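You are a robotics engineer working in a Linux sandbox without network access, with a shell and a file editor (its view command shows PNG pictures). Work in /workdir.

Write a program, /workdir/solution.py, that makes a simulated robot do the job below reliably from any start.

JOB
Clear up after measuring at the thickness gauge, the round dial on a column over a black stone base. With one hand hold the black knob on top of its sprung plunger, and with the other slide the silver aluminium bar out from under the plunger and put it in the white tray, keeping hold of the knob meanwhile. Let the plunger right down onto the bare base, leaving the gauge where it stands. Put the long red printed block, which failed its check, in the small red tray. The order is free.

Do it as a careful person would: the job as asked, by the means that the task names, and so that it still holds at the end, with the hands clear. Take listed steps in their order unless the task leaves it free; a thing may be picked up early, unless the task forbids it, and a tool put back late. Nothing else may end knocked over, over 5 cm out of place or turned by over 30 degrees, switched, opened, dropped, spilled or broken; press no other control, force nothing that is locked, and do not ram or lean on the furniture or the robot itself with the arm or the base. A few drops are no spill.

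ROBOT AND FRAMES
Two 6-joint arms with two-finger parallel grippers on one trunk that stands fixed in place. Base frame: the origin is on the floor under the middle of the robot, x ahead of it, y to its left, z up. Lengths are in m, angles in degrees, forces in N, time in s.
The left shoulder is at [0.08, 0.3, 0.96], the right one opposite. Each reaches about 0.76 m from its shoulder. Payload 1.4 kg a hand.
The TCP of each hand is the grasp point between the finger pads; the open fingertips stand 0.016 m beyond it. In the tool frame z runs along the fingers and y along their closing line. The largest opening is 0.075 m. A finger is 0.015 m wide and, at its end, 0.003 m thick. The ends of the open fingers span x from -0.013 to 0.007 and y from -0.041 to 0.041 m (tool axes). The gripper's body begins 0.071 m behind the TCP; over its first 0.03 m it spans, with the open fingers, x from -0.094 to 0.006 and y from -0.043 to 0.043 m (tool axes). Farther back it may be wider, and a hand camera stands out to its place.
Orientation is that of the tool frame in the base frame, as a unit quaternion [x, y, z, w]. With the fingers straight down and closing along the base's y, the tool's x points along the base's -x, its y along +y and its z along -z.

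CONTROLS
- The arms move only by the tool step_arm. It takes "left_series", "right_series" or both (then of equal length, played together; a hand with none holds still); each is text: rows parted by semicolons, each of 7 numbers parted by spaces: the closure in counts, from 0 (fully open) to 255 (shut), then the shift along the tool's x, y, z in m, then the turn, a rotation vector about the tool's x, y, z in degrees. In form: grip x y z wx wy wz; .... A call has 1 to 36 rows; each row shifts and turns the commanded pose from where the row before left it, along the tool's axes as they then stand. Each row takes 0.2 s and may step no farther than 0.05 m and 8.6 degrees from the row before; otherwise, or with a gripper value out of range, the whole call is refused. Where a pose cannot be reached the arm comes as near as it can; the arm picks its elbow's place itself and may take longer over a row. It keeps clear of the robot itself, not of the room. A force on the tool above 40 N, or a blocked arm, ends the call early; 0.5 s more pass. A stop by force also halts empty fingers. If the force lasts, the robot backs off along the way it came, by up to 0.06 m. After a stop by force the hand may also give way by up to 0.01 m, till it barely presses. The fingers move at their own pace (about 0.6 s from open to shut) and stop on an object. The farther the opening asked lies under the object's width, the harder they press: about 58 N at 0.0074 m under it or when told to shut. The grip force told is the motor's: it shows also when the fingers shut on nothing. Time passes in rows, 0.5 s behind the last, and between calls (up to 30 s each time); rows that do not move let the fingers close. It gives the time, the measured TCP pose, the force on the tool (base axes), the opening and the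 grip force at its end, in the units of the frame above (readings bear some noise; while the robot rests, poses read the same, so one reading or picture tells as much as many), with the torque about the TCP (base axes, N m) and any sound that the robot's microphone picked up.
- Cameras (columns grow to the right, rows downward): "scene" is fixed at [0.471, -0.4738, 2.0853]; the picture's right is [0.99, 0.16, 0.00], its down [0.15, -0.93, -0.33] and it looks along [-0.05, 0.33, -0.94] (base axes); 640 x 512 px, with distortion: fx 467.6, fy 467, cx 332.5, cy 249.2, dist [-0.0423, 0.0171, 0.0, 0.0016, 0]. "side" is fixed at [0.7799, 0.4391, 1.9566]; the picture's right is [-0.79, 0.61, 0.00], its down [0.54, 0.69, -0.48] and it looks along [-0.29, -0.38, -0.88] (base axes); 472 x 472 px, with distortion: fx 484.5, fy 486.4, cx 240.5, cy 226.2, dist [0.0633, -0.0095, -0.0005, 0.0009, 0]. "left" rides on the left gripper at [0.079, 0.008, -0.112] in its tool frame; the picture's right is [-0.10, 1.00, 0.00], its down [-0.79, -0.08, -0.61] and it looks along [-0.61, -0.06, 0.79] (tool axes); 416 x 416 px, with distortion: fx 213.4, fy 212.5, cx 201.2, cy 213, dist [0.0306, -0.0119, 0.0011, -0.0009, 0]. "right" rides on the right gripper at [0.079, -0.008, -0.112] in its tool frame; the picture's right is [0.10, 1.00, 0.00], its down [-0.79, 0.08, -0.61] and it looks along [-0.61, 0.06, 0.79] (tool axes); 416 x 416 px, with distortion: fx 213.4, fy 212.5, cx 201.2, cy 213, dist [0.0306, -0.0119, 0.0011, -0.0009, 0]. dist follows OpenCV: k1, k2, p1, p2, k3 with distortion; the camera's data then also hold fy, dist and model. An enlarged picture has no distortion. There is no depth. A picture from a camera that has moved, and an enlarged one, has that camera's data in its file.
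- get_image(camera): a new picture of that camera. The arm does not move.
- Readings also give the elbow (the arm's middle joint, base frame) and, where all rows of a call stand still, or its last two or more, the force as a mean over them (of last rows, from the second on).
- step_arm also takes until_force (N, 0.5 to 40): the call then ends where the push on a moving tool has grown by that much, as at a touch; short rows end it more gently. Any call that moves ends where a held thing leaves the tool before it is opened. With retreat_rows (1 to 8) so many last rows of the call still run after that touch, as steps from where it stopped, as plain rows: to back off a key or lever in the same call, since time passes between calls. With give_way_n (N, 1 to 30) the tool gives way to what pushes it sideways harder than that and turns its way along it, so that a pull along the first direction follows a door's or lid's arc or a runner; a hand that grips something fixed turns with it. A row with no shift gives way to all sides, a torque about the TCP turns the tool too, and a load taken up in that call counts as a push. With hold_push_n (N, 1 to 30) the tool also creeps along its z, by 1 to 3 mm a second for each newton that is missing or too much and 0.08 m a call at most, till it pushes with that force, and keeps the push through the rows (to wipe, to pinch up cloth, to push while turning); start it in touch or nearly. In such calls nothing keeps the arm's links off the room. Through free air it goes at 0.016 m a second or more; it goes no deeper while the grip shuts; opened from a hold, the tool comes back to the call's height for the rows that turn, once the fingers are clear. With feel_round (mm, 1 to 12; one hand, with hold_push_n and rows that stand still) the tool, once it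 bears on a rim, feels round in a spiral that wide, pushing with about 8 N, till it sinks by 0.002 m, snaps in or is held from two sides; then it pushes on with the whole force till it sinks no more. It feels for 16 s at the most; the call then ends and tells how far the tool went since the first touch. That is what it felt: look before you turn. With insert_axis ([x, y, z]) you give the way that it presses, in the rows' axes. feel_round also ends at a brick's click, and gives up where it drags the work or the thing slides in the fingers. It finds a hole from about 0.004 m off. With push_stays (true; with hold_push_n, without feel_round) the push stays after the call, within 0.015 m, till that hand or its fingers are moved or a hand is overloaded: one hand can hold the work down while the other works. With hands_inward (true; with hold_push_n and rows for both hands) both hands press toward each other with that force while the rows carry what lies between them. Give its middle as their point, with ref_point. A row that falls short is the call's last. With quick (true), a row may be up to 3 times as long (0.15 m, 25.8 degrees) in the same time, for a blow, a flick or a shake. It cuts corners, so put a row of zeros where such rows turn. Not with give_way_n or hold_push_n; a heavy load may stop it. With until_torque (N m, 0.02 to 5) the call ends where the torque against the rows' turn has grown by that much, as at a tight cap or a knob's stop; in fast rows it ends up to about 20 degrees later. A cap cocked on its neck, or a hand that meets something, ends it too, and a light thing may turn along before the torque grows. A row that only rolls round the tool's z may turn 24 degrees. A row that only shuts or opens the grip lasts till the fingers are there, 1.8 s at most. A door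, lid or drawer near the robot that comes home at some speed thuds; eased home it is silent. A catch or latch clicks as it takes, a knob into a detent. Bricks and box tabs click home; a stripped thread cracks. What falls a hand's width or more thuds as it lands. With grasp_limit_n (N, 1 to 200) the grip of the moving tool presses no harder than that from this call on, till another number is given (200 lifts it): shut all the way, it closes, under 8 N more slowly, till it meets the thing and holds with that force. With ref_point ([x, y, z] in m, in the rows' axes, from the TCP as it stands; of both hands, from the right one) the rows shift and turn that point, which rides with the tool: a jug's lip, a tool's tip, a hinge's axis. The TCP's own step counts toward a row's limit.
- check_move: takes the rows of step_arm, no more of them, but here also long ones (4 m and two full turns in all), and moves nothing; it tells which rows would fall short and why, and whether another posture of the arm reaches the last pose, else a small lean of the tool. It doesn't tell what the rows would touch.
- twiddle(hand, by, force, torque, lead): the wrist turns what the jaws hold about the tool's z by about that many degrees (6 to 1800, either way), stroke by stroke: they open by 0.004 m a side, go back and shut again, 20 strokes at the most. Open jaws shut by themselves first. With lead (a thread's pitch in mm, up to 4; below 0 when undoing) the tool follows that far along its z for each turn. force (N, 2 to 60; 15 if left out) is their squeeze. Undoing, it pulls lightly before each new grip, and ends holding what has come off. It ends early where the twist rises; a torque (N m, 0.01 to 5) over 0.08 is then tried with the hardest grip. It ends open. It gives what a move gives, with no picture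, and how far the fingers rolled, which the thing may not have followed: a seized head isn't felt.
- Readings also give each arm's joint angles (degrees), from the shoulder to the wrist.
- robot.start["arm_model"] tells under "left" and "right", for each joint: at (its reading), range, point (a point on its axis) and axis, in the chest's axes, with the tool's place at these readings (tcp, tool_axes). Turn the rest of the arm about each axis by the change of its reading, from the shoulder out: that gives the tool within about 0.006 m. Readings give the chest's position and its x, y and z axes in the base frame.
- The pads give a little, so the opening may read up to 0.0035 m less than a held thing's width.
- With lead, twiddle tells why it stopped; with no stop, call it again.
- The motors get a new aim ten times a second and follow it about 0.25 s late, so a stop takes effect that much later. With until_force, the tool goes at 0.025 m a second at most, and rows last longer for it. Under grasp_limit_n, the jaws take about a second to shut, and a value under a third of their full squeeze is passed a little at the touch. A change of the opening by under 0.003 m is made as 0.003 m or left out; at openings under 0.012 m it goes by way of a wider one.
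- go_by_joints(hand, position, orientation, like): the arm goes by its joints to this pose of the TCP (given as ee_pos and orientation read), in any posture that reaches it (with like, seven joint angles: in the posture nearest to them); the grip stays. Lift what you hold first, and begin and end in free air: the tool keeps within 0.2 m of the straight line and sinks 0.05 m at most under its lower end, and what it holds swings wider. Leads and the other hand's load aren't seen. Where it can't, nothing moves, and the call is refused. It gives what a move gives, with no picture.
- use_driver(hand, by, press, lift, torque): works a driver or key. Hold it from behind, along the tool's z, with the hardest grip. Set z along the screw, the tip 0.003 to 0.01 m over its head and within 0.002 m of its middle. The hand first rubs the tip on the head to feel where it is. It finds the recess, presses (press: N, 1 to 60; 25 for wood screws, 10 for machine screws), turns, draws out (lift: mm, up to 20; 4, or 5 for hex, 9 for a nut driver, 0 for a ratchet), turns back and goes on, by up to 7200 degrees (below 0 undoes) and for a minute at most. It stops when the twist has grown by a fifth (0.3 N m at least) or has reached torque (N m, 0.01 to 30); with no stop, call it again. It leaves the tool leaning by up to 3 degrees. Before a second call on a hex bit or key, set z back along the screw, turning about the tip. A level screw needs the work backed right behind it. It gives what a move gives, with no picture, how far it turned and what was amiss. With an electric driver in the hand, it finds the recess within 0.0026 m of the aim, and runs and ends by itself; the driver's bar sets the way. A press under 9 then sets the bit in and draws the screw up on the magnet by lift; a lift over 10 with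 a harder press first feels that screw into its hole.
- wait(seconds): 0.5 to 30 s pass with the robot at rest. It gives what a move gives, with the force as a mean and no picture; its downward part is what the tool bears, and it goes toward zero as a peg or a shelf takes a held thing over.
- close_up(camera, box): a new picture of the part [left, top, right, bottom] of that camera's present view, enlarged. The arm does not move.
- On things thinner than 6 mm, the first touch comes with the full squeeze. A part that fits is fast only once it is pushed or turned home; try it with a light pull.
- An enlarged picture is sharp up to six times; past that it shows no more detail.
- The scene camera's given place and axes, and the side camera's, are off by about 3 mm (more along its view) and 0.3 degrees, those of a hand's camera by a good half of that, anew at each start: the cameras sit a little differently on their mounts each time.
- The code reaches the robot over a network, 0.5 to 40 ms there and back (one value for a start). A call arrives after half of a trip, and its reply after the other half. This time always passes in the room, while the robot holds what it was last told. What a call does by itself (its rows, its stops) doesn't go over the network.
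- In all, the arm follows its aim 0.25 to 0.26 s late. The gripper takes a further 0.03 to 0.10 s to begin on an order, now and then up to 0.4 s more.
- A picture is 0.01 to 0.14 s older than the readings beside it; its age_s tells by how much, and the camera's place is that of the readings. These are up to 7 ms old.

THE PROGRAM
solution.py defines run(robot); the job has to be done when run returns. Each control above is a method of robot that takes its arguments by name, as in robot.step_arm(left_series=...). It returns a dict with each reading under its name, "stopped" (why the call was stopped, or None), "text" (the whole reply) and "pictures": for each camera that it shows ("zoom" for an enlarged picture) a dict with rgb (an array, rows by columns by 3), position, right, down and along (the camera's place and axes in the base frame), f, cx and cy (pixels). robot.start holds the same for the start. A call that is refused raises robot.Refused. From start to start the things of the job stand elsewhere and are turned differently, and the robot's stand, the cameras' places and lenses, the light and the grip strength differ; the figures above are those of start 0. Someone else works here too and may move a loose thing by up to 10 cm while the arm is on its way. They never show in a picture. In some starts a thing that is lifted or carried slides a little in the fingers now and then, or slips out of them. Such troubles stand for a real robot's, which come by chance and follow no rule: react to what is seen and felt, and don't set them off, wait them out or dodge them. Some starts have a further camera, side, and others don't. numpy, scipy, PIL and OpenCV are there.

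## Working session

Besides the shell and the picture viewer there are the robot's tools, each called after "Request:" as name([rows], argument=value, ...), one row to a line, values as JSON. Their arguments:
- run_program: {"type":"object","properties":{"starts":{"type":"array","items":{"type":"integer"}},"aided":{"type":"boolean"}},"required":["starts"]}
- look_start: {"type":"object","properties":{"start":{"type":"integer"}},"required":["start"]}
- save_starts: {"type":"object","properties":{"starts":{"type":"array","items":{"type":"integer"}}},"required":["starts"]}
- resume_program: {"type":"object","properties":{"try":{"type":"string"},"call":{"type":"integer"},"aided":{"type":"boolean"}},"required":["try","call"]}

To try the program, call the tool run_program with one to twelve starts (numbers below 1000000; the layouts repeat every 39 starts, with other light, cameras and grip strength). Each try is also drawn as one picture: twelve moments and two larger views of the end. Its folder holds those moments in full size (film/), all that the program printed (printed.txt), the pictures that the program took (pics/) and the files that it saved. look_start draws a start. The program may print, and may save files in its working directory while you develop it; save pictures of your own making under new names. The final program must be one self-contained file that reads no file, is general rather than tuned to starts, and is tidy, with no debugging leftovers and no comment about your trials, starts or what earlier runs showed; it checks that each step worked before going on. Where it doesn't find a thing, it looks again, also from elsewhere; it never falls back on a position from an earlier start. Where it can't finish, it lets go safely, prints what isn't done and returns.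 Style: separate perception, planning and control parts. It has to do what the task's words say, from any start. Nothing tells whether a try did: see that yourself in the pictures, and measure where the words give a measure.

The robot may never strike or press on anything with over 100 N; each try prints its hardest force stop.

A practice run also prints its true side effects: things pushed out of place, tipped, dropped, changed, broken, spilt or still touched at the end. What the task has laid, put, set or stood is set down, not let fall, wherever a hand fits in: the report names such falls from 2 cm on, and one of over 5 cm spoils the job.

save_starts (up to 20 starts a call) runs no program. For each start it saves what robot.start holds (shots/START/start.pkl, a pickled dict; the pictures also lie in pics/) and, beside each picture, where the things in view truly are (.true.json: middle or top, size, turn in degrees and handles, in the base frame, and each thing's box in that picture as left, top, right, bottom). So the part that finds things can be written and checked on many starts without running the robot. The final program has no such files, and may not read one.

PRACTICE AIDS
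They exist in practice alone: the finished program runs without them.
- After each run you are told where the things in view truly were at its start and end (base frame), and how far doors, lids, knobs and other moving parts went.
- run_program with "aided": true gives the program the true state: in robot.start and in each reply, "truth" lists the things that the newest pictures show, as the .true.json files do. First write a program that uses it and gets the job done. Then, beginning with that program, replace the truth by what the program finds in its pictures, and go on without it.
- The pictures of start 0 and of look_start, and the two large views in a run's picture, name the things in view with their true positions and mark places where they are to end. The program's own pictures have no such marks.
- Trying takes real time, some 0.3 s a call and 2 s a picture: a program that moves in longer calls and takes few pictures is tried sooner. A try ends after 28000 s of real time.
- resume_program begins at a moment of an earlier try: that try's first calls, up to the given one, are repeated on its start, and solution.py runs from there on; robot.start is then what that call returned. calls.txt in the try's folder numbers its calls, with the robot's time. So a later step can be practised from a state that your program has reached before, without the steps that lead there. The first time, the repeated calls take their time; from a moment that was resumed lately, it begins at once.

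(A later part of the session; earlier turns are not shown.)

```bash
cd /workdir; awk '$1+0>=470 && $1+0<=520' runs/039_start748/log.txt | cut -c1-240 | head -70; grep -n FAULT runs/039_start748/log.txt | head
```

```text
 470.6    settle r 2 [-0.  -0.1  6.8] -> [ 0.2 -0.2  1.8] 0.9
 470.6    creep r 4 len 11 off [0.4 0.1 0.6 0.3] F [0.7, -0.8, -2.7]
 470.6 slide_bar_out l 
 470.6 take_end l 
 478.1    settle l 2 [-0.6  0.3  2.8] -> [-0.6  0.9  2.2] 1.1
 478.1    creep l 8 len 39 off [3.1 2.1 0.8 1.4 3.  2.9 3.4 2.4] F [-4.7, 7.9, -0.2]
 478.1 take l bar
 480.8    grip l (40,) 19.3 35.3
 480.8    load 0.12/13 0.00/0 [0. 0. 0.] 0.0
 480.8   look#145 l gauge,plunger 1 [0.54 0.38] [367  26] corr [-0.8  0.5 -0.9] [-0.   0.1 -0.1] own [-0.   0.6 -0.8  0.4]
 489.1    creep l 7 len 39 off [0.4 0.2 0.1 0.5 0.9 1.3 1.6] F [9.4, -12.1, -2.4]
 489.1 let_go l 
 490.2    open l ['40.0'] 40.3 0.1
 490.2 close_in l 
 490.2   look#146 l gauge,bar,plunger 2 [0.58 0.79 0.22] [396 135  32] corr [ 0.7 -1.   0.7] [-0.3  0.1  0. ] own [-1.1  0.4  0.3  0.1 -0.2  0.2 -0.1]
 490.2    plan end_grasp w20 o40 hp[180.  28.] x48 c2.9
 490.2 align l gauge,bar,plunger
 495.4    creep l 4 len 4 off [3.  2.7 2.6 2. ] F [-9.0, 14.9, -1.7]
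 498.3    settle l 3 [ 1.5 -1.8 -0.2] -> [-0.6  0.8 -1.2] 0.8
 498.3   look#147 l gauge,bar,plunger 2 [0.56 0.73 0.37] [437  66  44] corr [-1.2  0.9 -0.3] [-0.8 -0.5 -0.3] own [ 0.4  0.  -0.1  0.   0.2 -0.3  0.2]
 498.3 take_end l 
 498.3 take l bar
 500.6    grip l (40,) 19.3 35.1
 500.6    load 0.69/39 0.68/36 [-0.  -0.   0.2] 0.2
 500.6   look#148 l gauge,plunger 1 [0.63 0.14] [407  21] corr [-0.3  0.3  0.4] [-0.2  0.1 -0.1] own [ 0.   0.3 -0.4  0.3]
 507.7    creep l 6 len 34 off [0.2 0.7 1.7 1.7 2.3 3. ] F [4.9, -7.8, 0.0]
 507.7 depart l 
 510.3 SETBACK a move ended early (stopped in row 8 (left hand): the held thing left the tool; the commanded pose is now the measured one)
 510.3 recover l 
 511.4    open l ['25.0'] 25.0 0.1
 511.4 recover r 
 511.4 trace l bar
 511.4 inspect l bar
 512.7    open l [] 75.0 0.1
 514.3   look#149 l gauge 1 [0.6] [609] corr [ 2.3 -0.8  0.7] [ 0.4 -0.5  0.4] own [-0.5  0.8 -0.6]
 514.3   round#150 0.021 False 0.14/150 [ 0.428 -0.267  0.879] tilt 17
 514.3   round#151 0.054 False 0.60/524 [ 0.374 -0.247  0.87 ] tilt 0
 514.3 locate l bar
 514.3 park l 
```

```bash
cd /workdir/dev; cat src/30_eyes.py; sed -n 346,354p src/60_job.py
```

```text
# ======================================================================================
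# Perception: where the hands and the things truly are
# ======================================================================================

ERROR_SPREAD = np.array([0.7, 0.7, 0.5, 3.0, 1.8, 1.8] + [0.0035] * 3 + [0.6] * 3)
ERROR_DRIFT = np.array([0.3, 0.3, 0.3, 0.8, 0.9, 0.7] + [0.0025] * 3 + [0.4] * 3)
FIRM_SEAT = np.array([0.0015, 0.0004, 0.0015, 0.5, 2, 0.5])    # play of a held thing, in the tool's axes
LOOSE_SEAT = np.array([0.008, 0.0005, 0.008, 0.7, 5, 0.7])
SLIPS = ((0, 0), (-10, 0), (10, 0), (-20, 0), (20, 0), (0, 0.018), (0, -0.018))     # its tilts and slides
SURPRISING, MOVED = 4, 0.01        # an arm seems off by so many spreads: allow that things were moved by so much
LIKELY, SURE, CERTAIN, BEYOND_DOUBT = 0.4, 0.5, 0.62, 0.78     # shares of a thing's edges that a picture bears out


class Calibration:
    """A Kalman filter over the errors of one arm, which drift as its posture changes. In the first
    posture, q, the shift of the arm makes up for what the joints' offsets do to the TCP."""

    def __init__(self, side, q):
        self.arm, self.posture = Arm(side), q
        ties = np.eye(12)
        ties[6:9, :6] = -self.slopes(q)[:3, :6]
        self.covariance = ties @ np.diag(ERROR_SPREAD ** 2) @ ties.T
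        self.prior = self.arm, self.posture, self.covariance
        self.mount = None          # correction of the camera's place, in the tool frame

    def unlearn(self):
        self.arm, self.posture, self.covariance = self.prior

    def slopes(self, q):
        """How the tool shifts and turns with each error."""
        here = self.arm.tool(q)
        others = (Arm(self.arm.side, self.arm.errors + step) for step in np.diag(0.01 * ERROR_SPREAD))
        return np.array([np.concatenate(difference(here, arm.tool(q))) for arm in others]).T / (0.01 * ERROR_SPREAD)

    def doubt(self, q):
        """Six shifts and turns by which the tool may be off in this posture."""
        travelled = np.linalg.norm(q - self.posture)
        self.covariance = self.covariance + np.diag(ERROR_DRIFT ** 2) * min(0.06 + travelled / 60, 1.5)
        self.posture, slopes = q, self.slopes(q)
        return np.linalg.cholesky(slopes @ self.covariance @ slopes.T)

    def learn(self, true_pose, doubt, remaining):
        """Takes in a measured pose of the tool, and the covariance that remains of the doubt."""
        gain = self.covariance @ self.slopes(self.posture).T @ np.linalg.inv(doubt @ doubt.T)
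        for _ in range(4):
            miss = np.concatenate(difference(self.arm.tool(self.posture), true_pose))
            self.arm = Arm(self.arm.side, self.arm.errors + gain @ miss)
        self.covariance = self.covariance - gain @ doubt @ (np.eye(6) - remaining) @ (gain @ doubt).T


def plunger_on(T, height):
    """The plunger of a gauge, with its foot at a height over the base."""
    return PLUNGER.at(T @ standing(PLUNGER_X, 0, 0, STONE + height))


def gauge_with_parts(T):
    """The gauge as after measuring: the bar lies across the base, under the plunger."""
    return [GAUGE.at(T), plunger_on(T, BAR.size[2]), BAR.at(T @ standing(PLUNGER_X + 0.003, 0, 90, STONE))]


def own_freedoms(things, spread):
    """How things may lie other than thought. The first stands on the bench; the others lie on
    or in it, and go along with it."""
    groups = []
    for k, thing in enumerate(things[1:], 1):
        along, across = thing.pose[:3, 0], thing.pose[:3, 1]
        if thing.name == "plunger":
            groups.append(Freedoms([k], thing.middle, np.r_[2 * spread * Z, 0, 0, 0]))
        elif things[0].name == "gauge" and lies_on(thing, things[0]):
            groups.append(Freedoms([k], thing.middle, [np.r_[6 * spread * along, 0, 0, 0],
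                                                       np.r_[spread / 2 * across, 0, 0, 0], np.r_[0, 0, 0, 2 * Z]]))
        else:
            groups.append(floating([k], thing.middle, 2 * spread, 1500 * spread))
    return groups + [sliding(range(len(things)), things[0].middle, spread, 500 * spread)]


def shows_through(picture, thing, trays):
    """The share of the edges of trays behind a thing that the picture shows all the same."""
    bare, behind = (Fit(picture, trays, [], front).refined(np.zeros(0), (1.5,)) for front in ([], [thing]))
    return (bare.support @ bare.seen - behind.support @ behind.seen) / (bare.seen.sum() - behind.seen.sum() + 20)


def fit_resting(picture, guesses, others):
    """The likeliest way in which a thing rests, or None; the first guess may settle it. Edges
    that the trays among the other things account for do not count."""
    trays, masked = [other for other in others if len(other.walls)], copy.deepcopy(picture)
    for column, row in Fit(picture, trays, []).linearised(np.zeros(0), 2)[0].round().astype(int).tolist():
        cv2.circle(masked.covered, (column, row), 2, 1, -1)
    fits = []
    for guess in guesses:
        level = Freedoms([0], guess.middle, np.diag([0.005, 0.005, 0.001, 0.7, 0.7, 5]))
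        fit = likeliest(masked, [guess], level if guess.level else floating([0], guess.middle, 0.003, 4), others)
        found = fit.things[0]
        if found.level == guess.level and shows_through(picture, found, trays) < SURE:
            if guess is guesses[0] and fit.support[0] - fit.clash > BEYOND_DOUBT:
                return fit
            fits.append((colour_share(picture, found), fit))
    least = max([0.5, *(share - 0.15 for share, _ in fits)])
    return max((fit for share, fit in fits if share > least), key=lambda fit: fit.evidence, default=None)


class Eyes:
    """Keeps the poses of the things, by name, and brings them up to date from pictures."""

    def __init__(self, rig):
        self.rig, self.things = rig, {}
        self.doubted = set()       # names of the things that may have gone from their poses
        self.witnesses = {}        # of each thing: the cameras that can make it out where it is
        self.homes = {}            # of the trays that have been moved: where they stood
        self.bench = None          # pose of the bench's front edge
        self.overhead = [camera for camera in ("scene", "side") if camera in rig.robot.start["pictures"]]

    def __getitem__(self, kind):
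        return self.things[kind.name]

    def knows(self, kind):
        return kind.name in self.things

    def trusts(self, kind):
        return self.knows(kind) and kind.name not in self.doubted

    def keep(self, *things):
        self.things.update({thing.name: thing for thing in things})
        self.doubted -= {thing.name for thing in things}

    def doubt(self, kind):
        self.doubted.add(kind.name)

    def forget(self, *kinds):
        for kind in kinds:
            self.things.pop(kind.name, None)

    def others(self, *kinds):
        return [thing for name, thing in self.things.items() if name not in [kind.name for kind in kinds]]

    def gauge_parts(self):
        return [GAUGE, PLUNGER] + [BAR] * (self.knows(BAR) and lies_on(self[BAR], self[GAUGE]))

    def bearers(self, kind):
        """A list of the one thing that this lies on or in, or leans against; empty on the bare bench."""
        return bearers(self[kind], self.others(kind, PLUNGER))

    def placed(self, picture, camera):
        """Puts a hand's camera where it truly is, for a picture that has it where it is read."""
        hand = self.rig.hands.get(camera)
        if hand:
            mount = pose() if hand.calibration.mount is None else hand.calibration.mount
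            picture.move(hand.pose @ mount @ inverse(hand.read_pose))
        return picture

    def frame(self, camera, points, margin):
        """The part of a camera's view that holds the points, with a margin round them."""
        whole = Picture(self.rig.robot.start["pictures"][camera])
        if camera in self.rig.hands:
            hand = self.rig.hands[camera]
            whole.move(hand.read_pose @ inverse(hand.first_pose))
        if points is None:
            return [0, 0, *whole.size.tolist()]
        uv = self.placed(whole, camera).project(points)
        span = np.ptp(uv, axis=0) + 2 * margin * whole.f / max(np.median(whole.depth(points)), 0.1)
        size = whole.size * np.clip((span / whole.size).max(), 0.2, 1)
        corner = np.clip((uv.min(0) + uv.max(0) - size) / 2, 0, whole.size - size)
        return np.concatenate([corner, corner + size]).astype(int).tolist()

    def picture(self, camera, points=None, margin=0.0):
        """A close-up of some points, or the whole view, with what the robot covers in it marked."""
        reply = self.rig.robot.close_up(camera=camera, box=self.frame(camera, points, margin))
        picture = self.placed(Picture(reply["pictures"]["zoom"]), camera)
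        for side, hand in self.rig.hands.items():
            for finger in (-1, 1):
                points = apply(hand.pose, finger_points(FINGER, hand.opening, finger))
                if (picture.depth(points) > 0.02).all():
                    picture.fill(picture.covered, points)
            body = carried(hand.pose, PALM) if side == camera else hand.spheres() + (0, 0, 0, 0.008)
            for *centre, radius in body[picture.depth(body[:, :3]) > 0.04]:
                column, row = picture.project(np.array(centre)).astype(int).tolist()
                cv2.circle(picture.covered, (column, row), int(radius * picture.f / picture.depth(centre)), 1, -1)
        picture.covered = cv2.dilate(picture.covered, np.ones((7, 7), np.uint8))
        return picture

    def blockers(self, things):
        return self.others(*things) + [hand.held for hand in self.rig.hands.values() if hand.load]

    def exposed(self, camera, thing):
        """Whether a fixed camera has a thing in view, past the robot."""
        whole, corners = Picture(self.rig.robot.start["pictures"][camera]), thing.corners()
        spheres = np.vstack([hand.spheres() for hand in self.rig.hands.values()])
        spans = np.linalg.norm(whole.project(corners)[:, None] - whole.project(spheres[:, :3]), axis=2)
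        free = (spans > (spheres[:, 3] + 0.01) * whole.f / whole.depth(spheres[:, :3])).all(1)
        return (free & whole.shows(corners)).mean() > 0.8

    def examine(self, camera, guess):
        """Fits a thing in a close-up. Gives it, back on the bench, with its parts, and how sure that is.
        The slant of a hand's camera is told by that of the thing."""
        things = gauge_with_parts(guess.pose) if guess.name == GAUGE.name else [guess]
        picture = self.picture(camera, np.vstack([thing.corners() for thing in things]), 0.034)
        errors = (0.004, 0.15) if camera in self.overhead else (0.005, 2.0)
        freedoms = own_freedoms(things, 0.008) + [floating(range(len(things)), picture.eye, *errors)]
        fit = Fit(picture, things, freedoms, self.blockers(things)).solved()
        first, sight = fit.things[0], fit.things[0].middle - picture.eye
        if camera not in self.overhead:
            sight = Rotation.align_vectors([Z], [first.pose[:3, 2]])[0].apply(sight)
        place = picture.eye + sight * (guess.middle[2] - picture.eye[2]) / sight[2]
        levelled = standing(*place[:2], yaw_of(first.pose), guess.pose[2, 3]) @ inverse(first.pose)
        sure = fit.support @ fit.seen / max(fit.seen.sum(), 1) - fit.clash - overflow(picture, first, fit.blockers)
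        sure *= min(fit.seen[0] / 60, colour_share(picture, first) / 0.6, 1)
        if guess.name == BLOCK.name and sure > SURE:
            hollow = Fit(picture, [RED_TRAY.at(first.pose)], [floating([0], first.middle, 0.004, 2)]).solved()
            sure *= hollow.support[0] < SURE
        return [thing.at(levelled @ thing.pose) for thing in fit.things], sure

    def search(self, kind, camera):
        """Looks for a thing all over the bench, where most of it would be in view and there is room for it."""
        picture, best, surest = self.picture(camera), None, SURE
        known = [other for other in self.others(kind, PLUNGER) if self.trusts(other)]

        def taken(thing):
            return any(np.linalg.norm((thing.middle - other.middle)[:2]) < 0.03
                       or other.name == GAUGE.name and overlap([other], [thing]) > 0.012 for other in known)

        for guess in (guess for shape in stances(kind) for guess in candidates(picture, shape, self.bench, 8)):
            if not taken(guess) and open_share(picture, guess, known) > 0.6:
                things, sure = self.examine(camera, guess)
                if sure > surest and not taken(things[0]):
                    best, surest = things, sure
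                if surest > CERTAIN:
                    break
        if best:
            self.keep(*best)
            self.witnesses[kind.name] = {camera}
        return bool(best)

    def confirm(self, kind):
        """Checks from above that a thing is where it was. Unless it is in doubt, it is taken to
        have stayed while the robot hides it from its witnesses."""
        cameras = [camera for camera in self.overhead if self.knows(kind) and self.exposed(camera, self[kind])]
        fits = {camera: self.examine(camera, self[kind]) for camera in cameras}
        sightings = {camera: things for camera, (things, sure) in fits.items() if sure > SURE}
        witnesses = self.witnesses.get(kind.name, set(self.overhead))
        if sightings:
            self.witnesses[kind.name] = witnesses.difference(cameras).union(sightings)
            things = next(iter(sightings.values()))
            if not self.trusts(kind) or apart(things[0].pose, self[kind].pose)[0] > 0.015:
                self.keep(*things)
        elif witnesses.intersection(cameras):
            self.doubt(kind)
        return self.trusts(kind)

    def find(self, kind):
        return self.confirm(kind) or any(self.search(kind, camera) for camera in self.overhead)

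    def measure_mount(self, hand):
        """Finds from the open fingers how the hand's camera sits."""
        fingers = FINGERS.at(hand.pose)
        picture = self.picture(hand.side, apply(hand.pose, np.vstack([wire.points for wire in FINGERS.solids])), 0.005)
        picture.covered[:] = 0
        fit = Fit(picture, [fingers], [floating([0], picture.eye, 0.0012, 0.12)]).solved()
        if fit.score > LIKELY:
            hand.calibration.mount = inverse(fit.things[0].pose) @ hand.pose

    def measure_load(self, hand, picture):
        """Finds how the load sits in the fingers; it may have slid or tipped in them."""
        here, held = hand.pose, hand.held
        pad, across = apply(here, PAD), here[:3, 1]
        firm, loose = (Freedoms([0], pad, np.kron(np.eye(2), here[:3, :3].T) * play[:, None])
                       for play in (FIRM_SEAT, LOOSE_SEAT))
        fit = likeliest(picture, [held], firm, self.others())
        if fit.support[0] < BEYOND_DOUBT:
            guesses = [held.at(shifted(swivel(pad, tilt, across) @ held.pose, slide * np.cross(across, Z)))
                       for tilt, slide in SLIPS]
            slipped = likeliest(picture, guesses, loose, self.others())
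            if slipped.support[0] > SURE and slipped.evidence > fit.evidence + 8:
                fit = slipped
        if fit.support[0] > LIKELY:
            hand.load = held.at(inverse(here) @ fit.things[0].pose)

    def look(self, hand, *kinds, spread=0.002):
        """Measures with the hand's camera where the hand truly is beside these things, how they
        lie, and how its load sits. Gives those of them that the picture bears out."""
        if hand.calibration.mount is None and hand.opening > OPEN - 0.001:
            self.measure_mount(hand)
        things, load = [self[kind] for kind in kinds], [hand.held] if hand.load else []
        here, doubt = hand.pose, hand.calibration.doubt(hand.joints)
        errors = Freedoms(range(len(things)), here[:3, 3], doubt.T)
        margin = 0.01 + 2 * np.linalg.norm(doubt[:3], axis=1).max()
        picture = self.picture(hand.side, np.vstack([thing.corners() for thing in things + load]), margin)
        if load:
            self.measure_load(hand, picture)
        for play in (spread, MOVED):
            fit = Fit(picture, things, own_freedoms(things, play) + [errors], self.blockers(things)).solved()
            if fit.support[0] < LIKELY or np.linalg.norm(fit.amounts[-6:]) < SURPRISING:
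                break
        least = SURE if kinds[0].name in (BLOCK.name, BAR.name) else LIKELY
        least += overflow(picture, fit.things[0], fit.blockers)
        if fit.seen[0] < 30 or fit.support[0] < least or colour_share(picture, fit.things[0], load) < 0.5:
            return []
        error = errors.motion(fit.amounts[-6:])
        hand.calibration.learn(inverse(error) @ here, doubt, np.linalg.inv(fit.certainty)[-6:, -6:])
        seen = [k for k in range(len(things)) if fit.support[k] > LIKELY]
        self.keep(*(fit.things[k].at(inverse(error) @ fit.things[k].pose) for k in seen))
        return [kinds[k] for k in seen]

    def look_round(self, hand, kind, reach, least):
        """Whether the hand's camera finds a thing at rest within reach of its pose. On the bare
        bench it has to be certain; on or in another thing, it has to have the least support."""
        others = self.others(kind)
        guesses = list(resting_places(self[kind], others, reach))
        picture = self.picture(hand.side, np.vstack([guess.corners() for guess in guesses]), 0.005)
        fit = fit_resting(picture, guesses, others)
        if fit and fit.evidence > 15:
            found = fit.things[0].resting(fit.start[0].pose[2, 3]) if fit.things[0].level else fit.things[0]
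            if fit.support[0] > (least if bearers(found, others) else CERTAIN):
                self.keep(found)
                return True
        self.doubt(kind)
        return False


            eyes.keep(self.fallen())
            eyes.keep(*(thing.at(eyes[tray].pose @ inverse(stood.pose) @ thing.pose) for thing in contents))
            hand.open(WALL_GAP - 0.008)
        self.rise_from(tray)
        self.look(tray, spread=0.004)
        if max(np.divide(apart(eyes[tray].pose, place), (0.015, 10))) > 1:
            raise Setback(f"the {tray.name} has not come along")

    # ---- the knob
```

```bash
cd /workdir/dev; cat src/45_plans.py
```

```text
# ======================================================================================
# Planning: where to look from, how to take hold and how to set down
# ======================================================================================

HOVER = 0.009                      # of fingers or load over what they are about to go down beside
GRIP_DEPTH = 0.013                 # of the fingertips under a thing's top
KNOB_LIFT, TRAY_LIFT = 0.012, 0.022
KNOB_REACH = 0.0205                # farthest that the knob's middle may lie beyond the TCP and still be held
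HANDY, AWKWARD = 6.4, 8            # costs up to which a way of laying a thing down is planned, and kept
LET_GO, EASE_OFF = 0.005, 0.003    # how much wider than a thing the fingers open in a tray, and in a snug one
SNUG = 0.004                       # play under which a thing goes into a tray nose first
PAD_SPAN = 0.027                   # length over which a slanting finger lies against a thing
PIVOT = 0.075                      # from the pads to the point about which the bar turns when they push its end aside
WALL_GAP = 0.028                   # opening of the fingers that go down round a wall
SKEWS = (0, -10, 10, -20, 20, -30, 30)         # by which the fingers may meet a thing and turn it
COMFORT = np.array([6, 6, 14, 6, 6, 6])        # degrees of room at which a joint costs 1

# tool: the tool's pose in the thing's frame.
Grasp = collections.namedtuple("Grasp", "tool width opening")
# entry, release: the load's poses in the tray's frame as it passes the rim and as it is let go.
# tolerance: what the hand may miss them by, along its heading and across it.
Berth = collections.namedtuple("Berth", "entry release tolerance snug")


def strain(q):
    """Cost of a posture; it grows toward the ends of the joints' ranges."""
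    if joint_room(q) < 2.5:
        return np.inf
    return ((COMFORT / (q - JOINT_LOW)) ** 2 + (COMFORT.min() / (JOINT_HIGH - q)) ** 2).sum()


def strain_over(arm, T, shift):
    """The greatest strain on motors or links in a pose and in that pose shifted."""
    return max(strain(model.joints(place)) for model in (arm, Arm(arm.side)) for place in (T, shifted(T, shift)))


def crowding(gap, least=0.002):
    return (0.004 / gap) ** 2 if gap > least else np.inf


def cheapest(options, extra, floor=0.0):
    """The best of (cost, option) pairs and its whole cost; extra(option) is the part of the
    cost that is slow to work out, and seldom under the floor."""
    best, least = None, np.inf
    for cost, option in sorted(options, key=lambda pair: pair[0]):
        if cost + floor >= least:
            break
        cost += extra(option)
        if cost < least:
            best, least = option, cost
    return best, least


def pinch(rotation, place, tips):
    """The tool with its pads over a place and its lowest fingertip at the given height."""
    lowest = (finger_points(FINGER[:2], 0, 1) @ rotation[2]).min()
    return pose(rotation, (*(place - rotation[:2] @ PAD), tips - lowest))


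def viewpoint(arm, point, heading, pitch, space):
    """A posture with the fingers pointing at a point from a safe distance, about as given."""
    straight = (arm.heading_to(point) - heading + 180) % 360 - 180
    options = []
    distances = (0.08, 0.1, 0.13, 0.16, 0.2)
    for back, share, steepness in itertools.product(distances, np.linspace(0, 1, 6), (0, -10, 10, -20)):
        rotation = tool_rotation(heading + share * straight, pitch + share * (50 - pitch) + steepness)
        T = pose(rotation, point - back * rotation[:, 2])
        options.append((strain_over(arm, T, 0.01 * Z) + 20 * back + share + abs(steepness) / 30, arm.joints(T)))
    hand = hand_spheres(OPEN)
    return cheapest(options, lambda q: crowding(space.clearance(arm, q, hand), 0.035))[0]


def lookouts(arm, space):
    """Postures from which a hand's camera has the bench in view, piece by piece. Until the bench
    is known, the arm stays drawn back."""
    if space.bench is None:
        return [at_rest(swing) for swing in (0, -35, 30)]
    beside = apply(inverse(space.bench), arm.root)[1]
    points = [apply(space.bench, (0.08, beside + arm.mirror * inward, 0.1)) for inward in (0, 0.2, 0.4, -0.2, -0.4)]
    postures = [viewpoint(arm, point, arm.heading_to(point), 75, space) for point in points]
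    return [q for q in postures if q is not None]


def gripped(thing, T, grasp):
    """A thing in the tool frame, once the fingers at T have shut on it and squared it up."""
    load = inverse(T) @ thing.pose
    across = load[:3, np.abs(load[1, :2]).argmax()]
    squaring = Rotation.align_vectors([Y], [across * np.sign(across[1])])[0].as_rotvec()
    load = swivel(PAD, 1, np.degrees(squaring)) @ load
    return thing.at(shifted(load, -apply(load @ grasp.tool, PAD)[1] * Y))


def skewed(tool, width, skew, room):
    """A grasp that meets a thing askew by some degrees, with some room beside the fingers."""
    span = width / np.cos(np.radians(skew)) + PAD_SPAN * abs(np.tan(np.radians(skew)))
    return Grasp(swivel(apply(tool, PAD), skew) @ tool, width, min(span + room, OPEN))


def holds(thing, leaning=False):
    """Tool poses and widths for pinching a lying thing from above, at its middle or toward its
    nearer end. At the farthest reach the fingers take it by the very edge. Of a leaning thing
    they may take the farther end, and less of its height."""
    for heading, pitch in itertools.product((0, 90, 180, 270), range(30, 125, 5)):
        along, across = np.abs(thing.size[:2] @ turn(Z, heading)[:2, :2])
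        offsets = [0, 0.27 * along] if along > across and (pitch < 60 or leaning) else [0]
        offsets += [-0.27 * along] if leaning else [along / 2 - 0.007] if pitch < 40 else []
        for offset, depth in itertools.product(offsets, (GRIP_DEPTH, 0.008)[:1 + leaning]) if across < OPEN else ():
            place = -offset * turn(Z, heading)[:2, 0]
            yield pinch(tool_rotation(heading, pitch), place, thing.size[2] - depth), across


def off_centre(thing, tool):
    """Cost of holding a thing away from its middle; it leaps where little of the pads is on it."""
    offset = np.abs(apply(tool, PAD)[:2])
    return 20 * offset.sum() + 5 * ((thing.size[:2] / 2 - offset).min() < 0.009)


def approach(arm, thing, tool, width, space, skews=SKEWS):
    """The best grasp that leads to a hold, and its cost. That favours a square grasp with room
    beside the fingers, a steep hand and the thing's middle."""
    options = []
    for skew in skews if width < OPEN - 0.02 else (0,):
        for room in (0.026,) if skew else (0.012, 0.026):
            grasp = skewed(tool, width, skew, room)
            options.append((strain_over(arm, thing.pose @ grasp.tool, 0.04 * Z) + (skew / 15) ** 2
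                            + 0.008 / (grasp.opening - width), grasp))

    def crowded(grasp):
        stages = [(0, grasp.opening)]
        stages += [] if thing.level else [(0.035, grasp.opening), (0, (grasp.opening + width) / 2), (0, width)]
        return crowding(min(space.clearance(arm, arm.joints(shifted(thing.pose @ grasp.tool, rise * Z)),
                                            hand_spheres(opening, 0.005, 0.004)) for rise, opening in stages))

    best, cost = cheapest(options, crowded)
    return best, cost + ((heading_and_pitch(tool)[1] - 65) / 45) ** 2 + off_centre(thing, tool)


def beds(kind, tray):
    """The ways in which a thing lies in the middle of a tray with play all round: (yaw, play)."""
    yaws = np.arange(0, 360, 3)
    plays = np.array([(tray.size[:2] / 2 - TRAY_WALL - np.abs(turn(Z, yaw)[:2, :2]) @ kind.size[:2] / 2).min()
                      for yaw in yaws])
    return [(yaw, play) for yaw, play in zip(yaws, plays) if play > 0.62 * plays.max()]


def berths(load, tray):
    """Ways to lower the load, whose pose is that in the tool frame, to the floor of a tray. A snug
    fit is entered nose first and on a slant, so that the nose finds the wall."""
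    by_ends = abs(load.pose[1, 0]) > 0.7
    for yaw, play in beds(load, tray):
        if play > SNUG:
            tilts, slant, tolerance = range(-20, 21, 5), 0, (min(play / 3, 0.003),) * 2
        elif by_ends:
            tilts, slant, tolerance = (0,), 0, (0.002, play / 3)
        else:
            tilts, slant, tolerance = (-12, 12), 1, (0.0017, 0.0013)
        for tilt in tilts:
            lying = load.at(pose(turn(Z, yaw) @ turn(Y, tilt)))
            nose = slant * np.sign(tilt) * turn(Z, yaw)[:, 0]
            centred = shifted(lying.pose, (*-lying.middle[:2], -lying.corners()[:, 2].min()))
            yield Berth(shifted(centred, tray.size[2] * Z - 0.0025 * nose),
                        shifted(centred, TRAY_FLOOR * Z + 0.007 * nose), tolerance, play <= SNUG)


def placement(arm, load, width, tray, space, near=None):
    """The best berth in which the load is let go as low as the fingers can follow, and its cost."""
    to_tool, options = inverse(load.pose), []
    for berth in berths(load, tray):
        T = tray.pose @ berth.release @ to_tool
        way_in = difference(T, tray.pose @ berth.entry @ to_tool)[0] + 2 * HOVER * Z
        fall = load.at(berth.release).middle[2] - TRAY_FLOOR - load.size[2] / 2
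        cost = (strain_over(arm, T, way_in) + fall / 0.008 + (0.0008 / min(berth.tolerance)) ** 2
                + (min(heading_and_pitch(T)[1] - 55, 0) / 30) ** 2)
        options.append((cost + (0 if near is None else apart(T, near)[1] / 15), berth))
    hand = hand_spheres(width + LET_GO, 0.003, 0.005)

    def rise(berth):
        spheres = carried(tray.pose @ berth.release @ to_tool, hand)
        return next((height for height in np.arange(0, 0.017, 0.001)
                     if space.gaps(spheres + (0, 0, height, 0)).min() > 0.0025), np.inf)

    def extra(berth):
        if space.link_gap(arm.link_spheres(arm.joints(tray.pose @ berth.release @ to_tool))) < 0.005:
            return np.inf
        height = rise(berth)
        tail = load.at(berth.release).corners()[:, 2].max() - load.size[2] + height
        return height / 0.008 + (max(tail - tray.size[2] + 0.002, 0) / 0.002 if berth.snug else 0)

    best, cost = cheapest(options, extra)
    return best and best._replace(release=shifted(best.release, rise(best) * Z)), cost


def free_spots(thing, space, origin):
    """Poses on the bench near the origin that keep a thing apart from all others."""
    beside = apply(inverse(space.bench), origin)[1]
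    for x, y in itertools.product((0.06, 0.09, 0.13), beside + np.linspace(-0.25, 0.25, 11)):
        spot = space.bench @ pose(place=(x, y, 0))
        if all(other.distance(spot[None, :3, 3])[0] > thing.size[0] / 2 + 0.02 for other in space.things):
            yield from (spot @ pose(turn(Z, yaw)) for yaw in range(0, 360, 15))


def stopover(arm, load, tray, space, origin):
    """The tool's pose for setting its load down on the bench, near the origin, and its cost. If
    there is a tray, the load has to lie so that it can be taken anew in a way that serves for that."""
    suited = [(tool, width) for tool, width in (holds(load) if tray else ())
              if placement(arm, load.at(inverse(tool)), width, tray, space)[1] < HANDY]
    if tray and not suited:
        return None, np.inf
    hand = hand_spheres(OPEN, padding=0.004)
    leanings = {tilt: load.at(pose()).tipped(Y, tilt).pose @ inverse(load.pose) for tilt in (0, -8, 8, -16, 16)}
    options = [(strain_over(arm, spot @ tool, 0.03 * Z) + 4 * np.linalg.norm(spot[:2, 3] - origin[:2]) + abs(tilt) / 4,
                (spot, spot @ tool)) for spot in free_spots(load, space, origin) for tilt, tool in leanings.items()]

    def extra(option):
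        spot, T = option
        if space.clearance(arm, arm.joints(T), hand) < 0.003:
            return np.inf
        return min((approach(arm, load.at(spot), *hold, space, (0,))[1] for hold in suited), default=0)

    best, cost = cheapest(options, extra, 2.5)
    return best and best[1], cost


def grasps(arm, thing, space):
    """All ways of taking a lying thing: their cost, the grasp, and the thing in the tool frame."""
    for tool, width in holds(thing, not thing.level):
        grasp, cost = approach(arm, thing, tool, width, space)
        if grasp:
            yield cost, grasp, thing.at(inverse(tool))


def choose_grasp(arm, thing, tray, space, near=None):
    """The best grasp that also serves to lay the thing in the tray; failing that, the best one
    that serves for a stopover; or None."""
    options = [(cost + (0 if near is None else apart(thing.pose @ grasp.tool, near)[1] / 15), (grasp, load))
               for cost, grasp, load in grasps(arm, thing, space)]

    def direct(option):
        cost = placement(arm, option[1], option[0].width, tray, space)[1]
        return cost if cost < HANDY else np.inf

    best, least = cheapest(options, direct)
    for cost, (grasp, load) in sorted(options, key=lambda pair: pair[0])[:3]:
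        if least > cost + AWKWARD and stopover(arm, load, tray, space, thing.middle)[1] < np.inf:
            return grasp
    return best and best[0]


def knob_pose(arm, plunger, rotation):
    """The pose of the tool, turned as given, for holding the knob, and its cost. It stays as far
    short of the knob as the arm needs for working the plunger; at worst the links are stretched out."""
    knob = apply(plunger.pose, KNOB_HEIGHT * Z)
    options = [(short / 0.004 + (short / 0.008) ** 4, pose(rotation, knob - rotation @ (PAD / 2 + short * Z)))
               for short in np.arange(0, KNOB_REACH + 0.01, 0.001)]

    def effort(T):
        places = [shifted(T, rise * Z) for rise in (-BAR.size[2], 0, KNOB_LIFT)]
        motors, links = (max(strain(model.joints(place)) for place in places) for model in (arm, Arm(arm.side)))
        return max(motors, min(links, AWKWARD))

    return cheapest(options, effort)


def knob_grasp(arm, plunger, space):
    """The best pose of the tool for holding the knob, and its cost. At the farthest reach the
    hand points upward and takes the knob with the fingertips."""
    options, hand = [], hand_spheres(OPEN)
    for swing, pitch in [*itertools.product((0, -15, 15, -30, 30), (15, 5, 25, -5)), (0, -21)]:
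        T, cost = knob_pose(arm, plunger, tool_rotation(arm.heading_to(plunger.middle) + swing, pitch))
        options.append((cost + abs(swing) / 60 + abs(pitch - 15) / 60, T))
    return cheapest(options, lambda T: crowding(space.clearance(arm, arm.joints(T), hand) / 4))


def last_rest(bar, gauge, way):
    """The shift that draws the bar this way as far as the gauge's base still bears it, or None
    if it is about there."""
    bounds = gauge.size[:2] / 2 - 0.012
    wanted = apply(inverse(gauge.pose), bar.middle + 0.1 * way)
    shift = apply(gauge.pose, (*np.clip(wanted[:2], -bounds, bounds), wanted[2])) - bar.middle
    return shift if np.linalg.norm(shift) > 0.012 else None


def swept(arm, bar, T):
    """The tool's pose and the bar, once open fingers that meet its end askew have swung aside and
    turned it into line with them."""
    along = bar.pose[:3, 0] * np.sign(bar.pose[:3, 0] @ T[:3, 2])
    pivot, aside = apply(T, PAD) + PIVOT * along, PIVOT * along @ T[:3, 1]
    if abs(aside) < 0.01:
        return T, bar
    T = swivel(arm.root, np.degrees(aside / np.linalg.norm(pivot - arm.root))) @ T
    return T, bar.at(swivel(pivot, -np.degrees(np.arcsin(along @ T[:3, 1]))) @ bar.pose)


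def end_grasp(arm, bar, gauge, space):
    """A grasp of the bar from its nearer end, and its cost. Where the arm cannot line up with the
    bar, it is askew. The grasp that is kept for the tray is as far in as there is room for."""
    end = np.sign((arm.root - bar.middle) @ bar.pose[:3, 0])
    heading = 90 + 90 * end
    swing = np.clip((arm.heading_to(bar.middle) - yaw_of(bar.pose) - heading + 180) % 360 - 180, -42, 42)
    care = 1.0 if (bar.middle - gauge.middle) @ bar.pose[:3, 0] * end > 0.025 else 0.3
    options, insets = [], np.arange(0.012, 0.05, 0.004)
    for pitch, inset, share in itertools.product(range(8, 52, 2), insets, (0, 0.4, 0.7, 0.85, 1)):
        tool = pinch(tool_rotation(heading, pitch), np.array([end * (bar.size[0] / 2 - inset), 0]), 0.005)
        grasp = skewed(tool, bar.size[1], share * swing, 0.02)
        T = bar.pose @ grasp.tool
        poise = 25 * (0.05 - inset) + min((pitch - 39) ** 2 / 64, abs(pitch - 39) / 8)
        options.append((strain_over(arm, T, 0.05 * np.cross(Z, T[:3, 1])) + 8 * share + care * poise, grasp))

    def extra(grasp):
        T, hand = bar.pose @ grasp.tool, hand_spheres(grasp.opening, 0.005)
        beside = (hand[:, 3] == 0) & (apply(grasp.tool, hand[:, :3])[:, 2] < bar.size[2])
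        gaps = [space.gaps(carried(backed(place, way), hand[~beside])).min()
                for place in (T, swept(arm, bar, T)[0]) for way in (0, 0.03, 0.06)]
        return 4 * crowding(min(gaps)) + crowding(space.clearance(arm, arm.joints(T), hand)) / 10

    return cheapest(options, extra)


def extraction(arm, bar, gauge, space):
    """The cost of taking the bar off the gauge, its last grasp, and the bar in the tool frame."""
    total = 0.0
    for _ in range(2):
        grasp, cost = end_grasp(arm, bar, gauge, space)
        if grasp is None:
            return np.inf, None, None
        T, bar = swept(arm, bar, bar.pose @ grasp.tool)
        load, total = gripped(bar, T, grasp), total + cost
        shift = last_rest(load.at(T @ load.pose), gauge, np.cross(Z, T[:3, 1]))
        if shift is None:
            break
        bar = load.at(shifted(T, shift) @ load.pose)
    return total, grasp, load


# ======================================================================================
# Planning: bringing a tray within reach
# ======================================================================================

def in_place(T, home):
    """Whether a tray has gone so little from its place that it may be left there."""
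    distance, angle = apart(T, home)
    return distance < 0.042 and angle < 25


def tray_gaps(tray, space):
    """How far a tray is from the bench's front edge, and from each other thing."""
    points = apply(tray.pose, along_outline(*tray.size[:2] / 2, 0.005, 0.01, 0.01)[:, :3])
    from_edge = apply(inverse(space.bench), points)[:, 0]
    return np.min([from_edge, *(thing.distance(points) for thing in space.things)], axis=1)


def slides_freely(tray, goal, space):
    """Whether a tray stays on the bench and apart from other things on its way to the goal."""
    space = Space([thing for thing in space.things if not is_over(thing, tray)], space.bench)
    least = np.minimum(tray_gaps(tray, space), 0.01) - 0.001
    stops = [tray.at(between(tray.pose, goal, share)) for share in np.linspace(0, 1, 9)]
    return all((tray_gaps(stop, space) > least).all() for stop in stops)


def needs_lifting(tray, goal, space):
    """Whether a tray has far to go, and something is in its way."""
    return apart(tray.pose, goal)[0] > 0.17 and not slides_freely(tray, goal, space)


def wall_holds(tray, firm):
    """Tool poses for pinching a wall of a tray from above, some way in from its nearer end, with
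    their costs. A firm hold is a deep one."""
    bites = [(0.036, 0.012)] + ([] if firm else [(0.024, 0.007), (0.028, 0.007)])
    for heading, side in itertools.product((0, 90, 180, 270), (-1, 1)):
        rotation = turn(Z, heading)[:2, :2]
        along, across = np.abs(tray.size[:2] @ rotation) / 2
        for pitch, (inset, depth) in itertools.product((27, 30, *range(33, 90, 6)), bites):
            place = rotation @ (inset - along, side * (across - TRAY_WALL / 2))
            tool = pinch(tool_rotation(heading, pitch), place, tray.size[2] - depth)
            yield 0.014 / depth + ((pitch - 65) / 45) ** 2, tool


def wall_grasp(arm, tray, goal, space):
    """The best grasp of a wall for moving a tray to the goal, and its cost."""
    options, hand, crowded = [], hand_spheres(WALL_GAP, 0.003, 0.003), space.including(tray)
    for cost, tool in wall_holds(tray, needs_lifting(tray, goal, space)):
        cost += strain_over(arm, goal @ tool, 0.03 * Z)
        for skew in (0, -15, 15, -30, 30) if cost < np.inf else ():
            first = swivel(apply(tool, PAD), skew) @ tool
            options.append((cost + strain_over(arm, tray.pose @ first, 0.03 * Z) + (skew / 25) ** 2, (first, tool)))

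    def extra(option):
        first, last = arm.joints(tray.pose @ option[0]), arm.joints(goal @ option[1])
        return crowding(crowded.clearance(arm, first, hand)) + crowding(space.clearance(arm, last, hand))

    best, cost = cheapest(options, extra)
    return best and Grasp(best[0], TRAY_WALL, WALL_GAP), cost


def near_places(arm, tray, home, space):
    """Poses near its home to which a tray can be slid toward an arm, with their costs."""
    for distance, bearing, spin in itertools.product((0.02, 0.035, 0.08, 0.11, 0.14), (0, -25, 25), range(-44, 45, 11)):
        way = -turn(Z, arm.heading_to(home[:3, 3]) + bearing)[:, 0]
        T = shifted(swivel(home[:3, 3], spin) @ home, distance * way)
        if slides_freely(tray, T, space):
            yield 3 * distance + abs(spin) / 200 + 3 * (not in_place(T, home)), T


def home_places(arm, tray, home, space):
    """The home of a tray and poses that are well within its place, with their costs."""
    yield 0, home
    for cost, T in near_places(arm, tray.at(home), home, space):
        if in_place(between(home, T, 2), home):
            yield 2 + cost, T


def far_places(arm, tray, home, space):
    """Free poses on the bench, all round an arm, to which a tray can be carried, with their costs."""
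    inward = -turn(Z, arm.heading_to(home[:3, 3]))[:, 0]
    for swing, distance in itertools.product(range(-60, 61, 5), np.arange(0.1, 0.31, 0.04)):
        moved = tray.at(swivel(arm.root, swing) @ shifted(home, distance * inward))
        depth = apply(inverse(space.bench), moved.corners())[:, 0].max()
        if tray_gaps(moved, space).min() > 0.03 and depth < WORK_STRIP - 0.02:
            yield 3 * apart(moved.pose, home)[0], moved.pose


def serving(places, arm, tray, home, loads, space):
    """Adds to the cost of each place for a tray that of laying one of the loads, as grasps() gives
    them, in it there. A tray that its load fills has to stay in place: it could not be moved back."""
    snug = beds(loads[0][2], tray)[0][1] < SNUG
    for cost, T in places(arm, tray, home, space):
        if in_place(T, home) or not snug:
            there = space.including(tray.at(T))
            laying = [(taking, placement(arm, load, grasp.width, tray.at(T), there)[1])
                      for taking, grasp, load in loads]
            yield cost + min((sum(pair) for pair in laying if pair[1] < HANDY), default=np.inf), T
```

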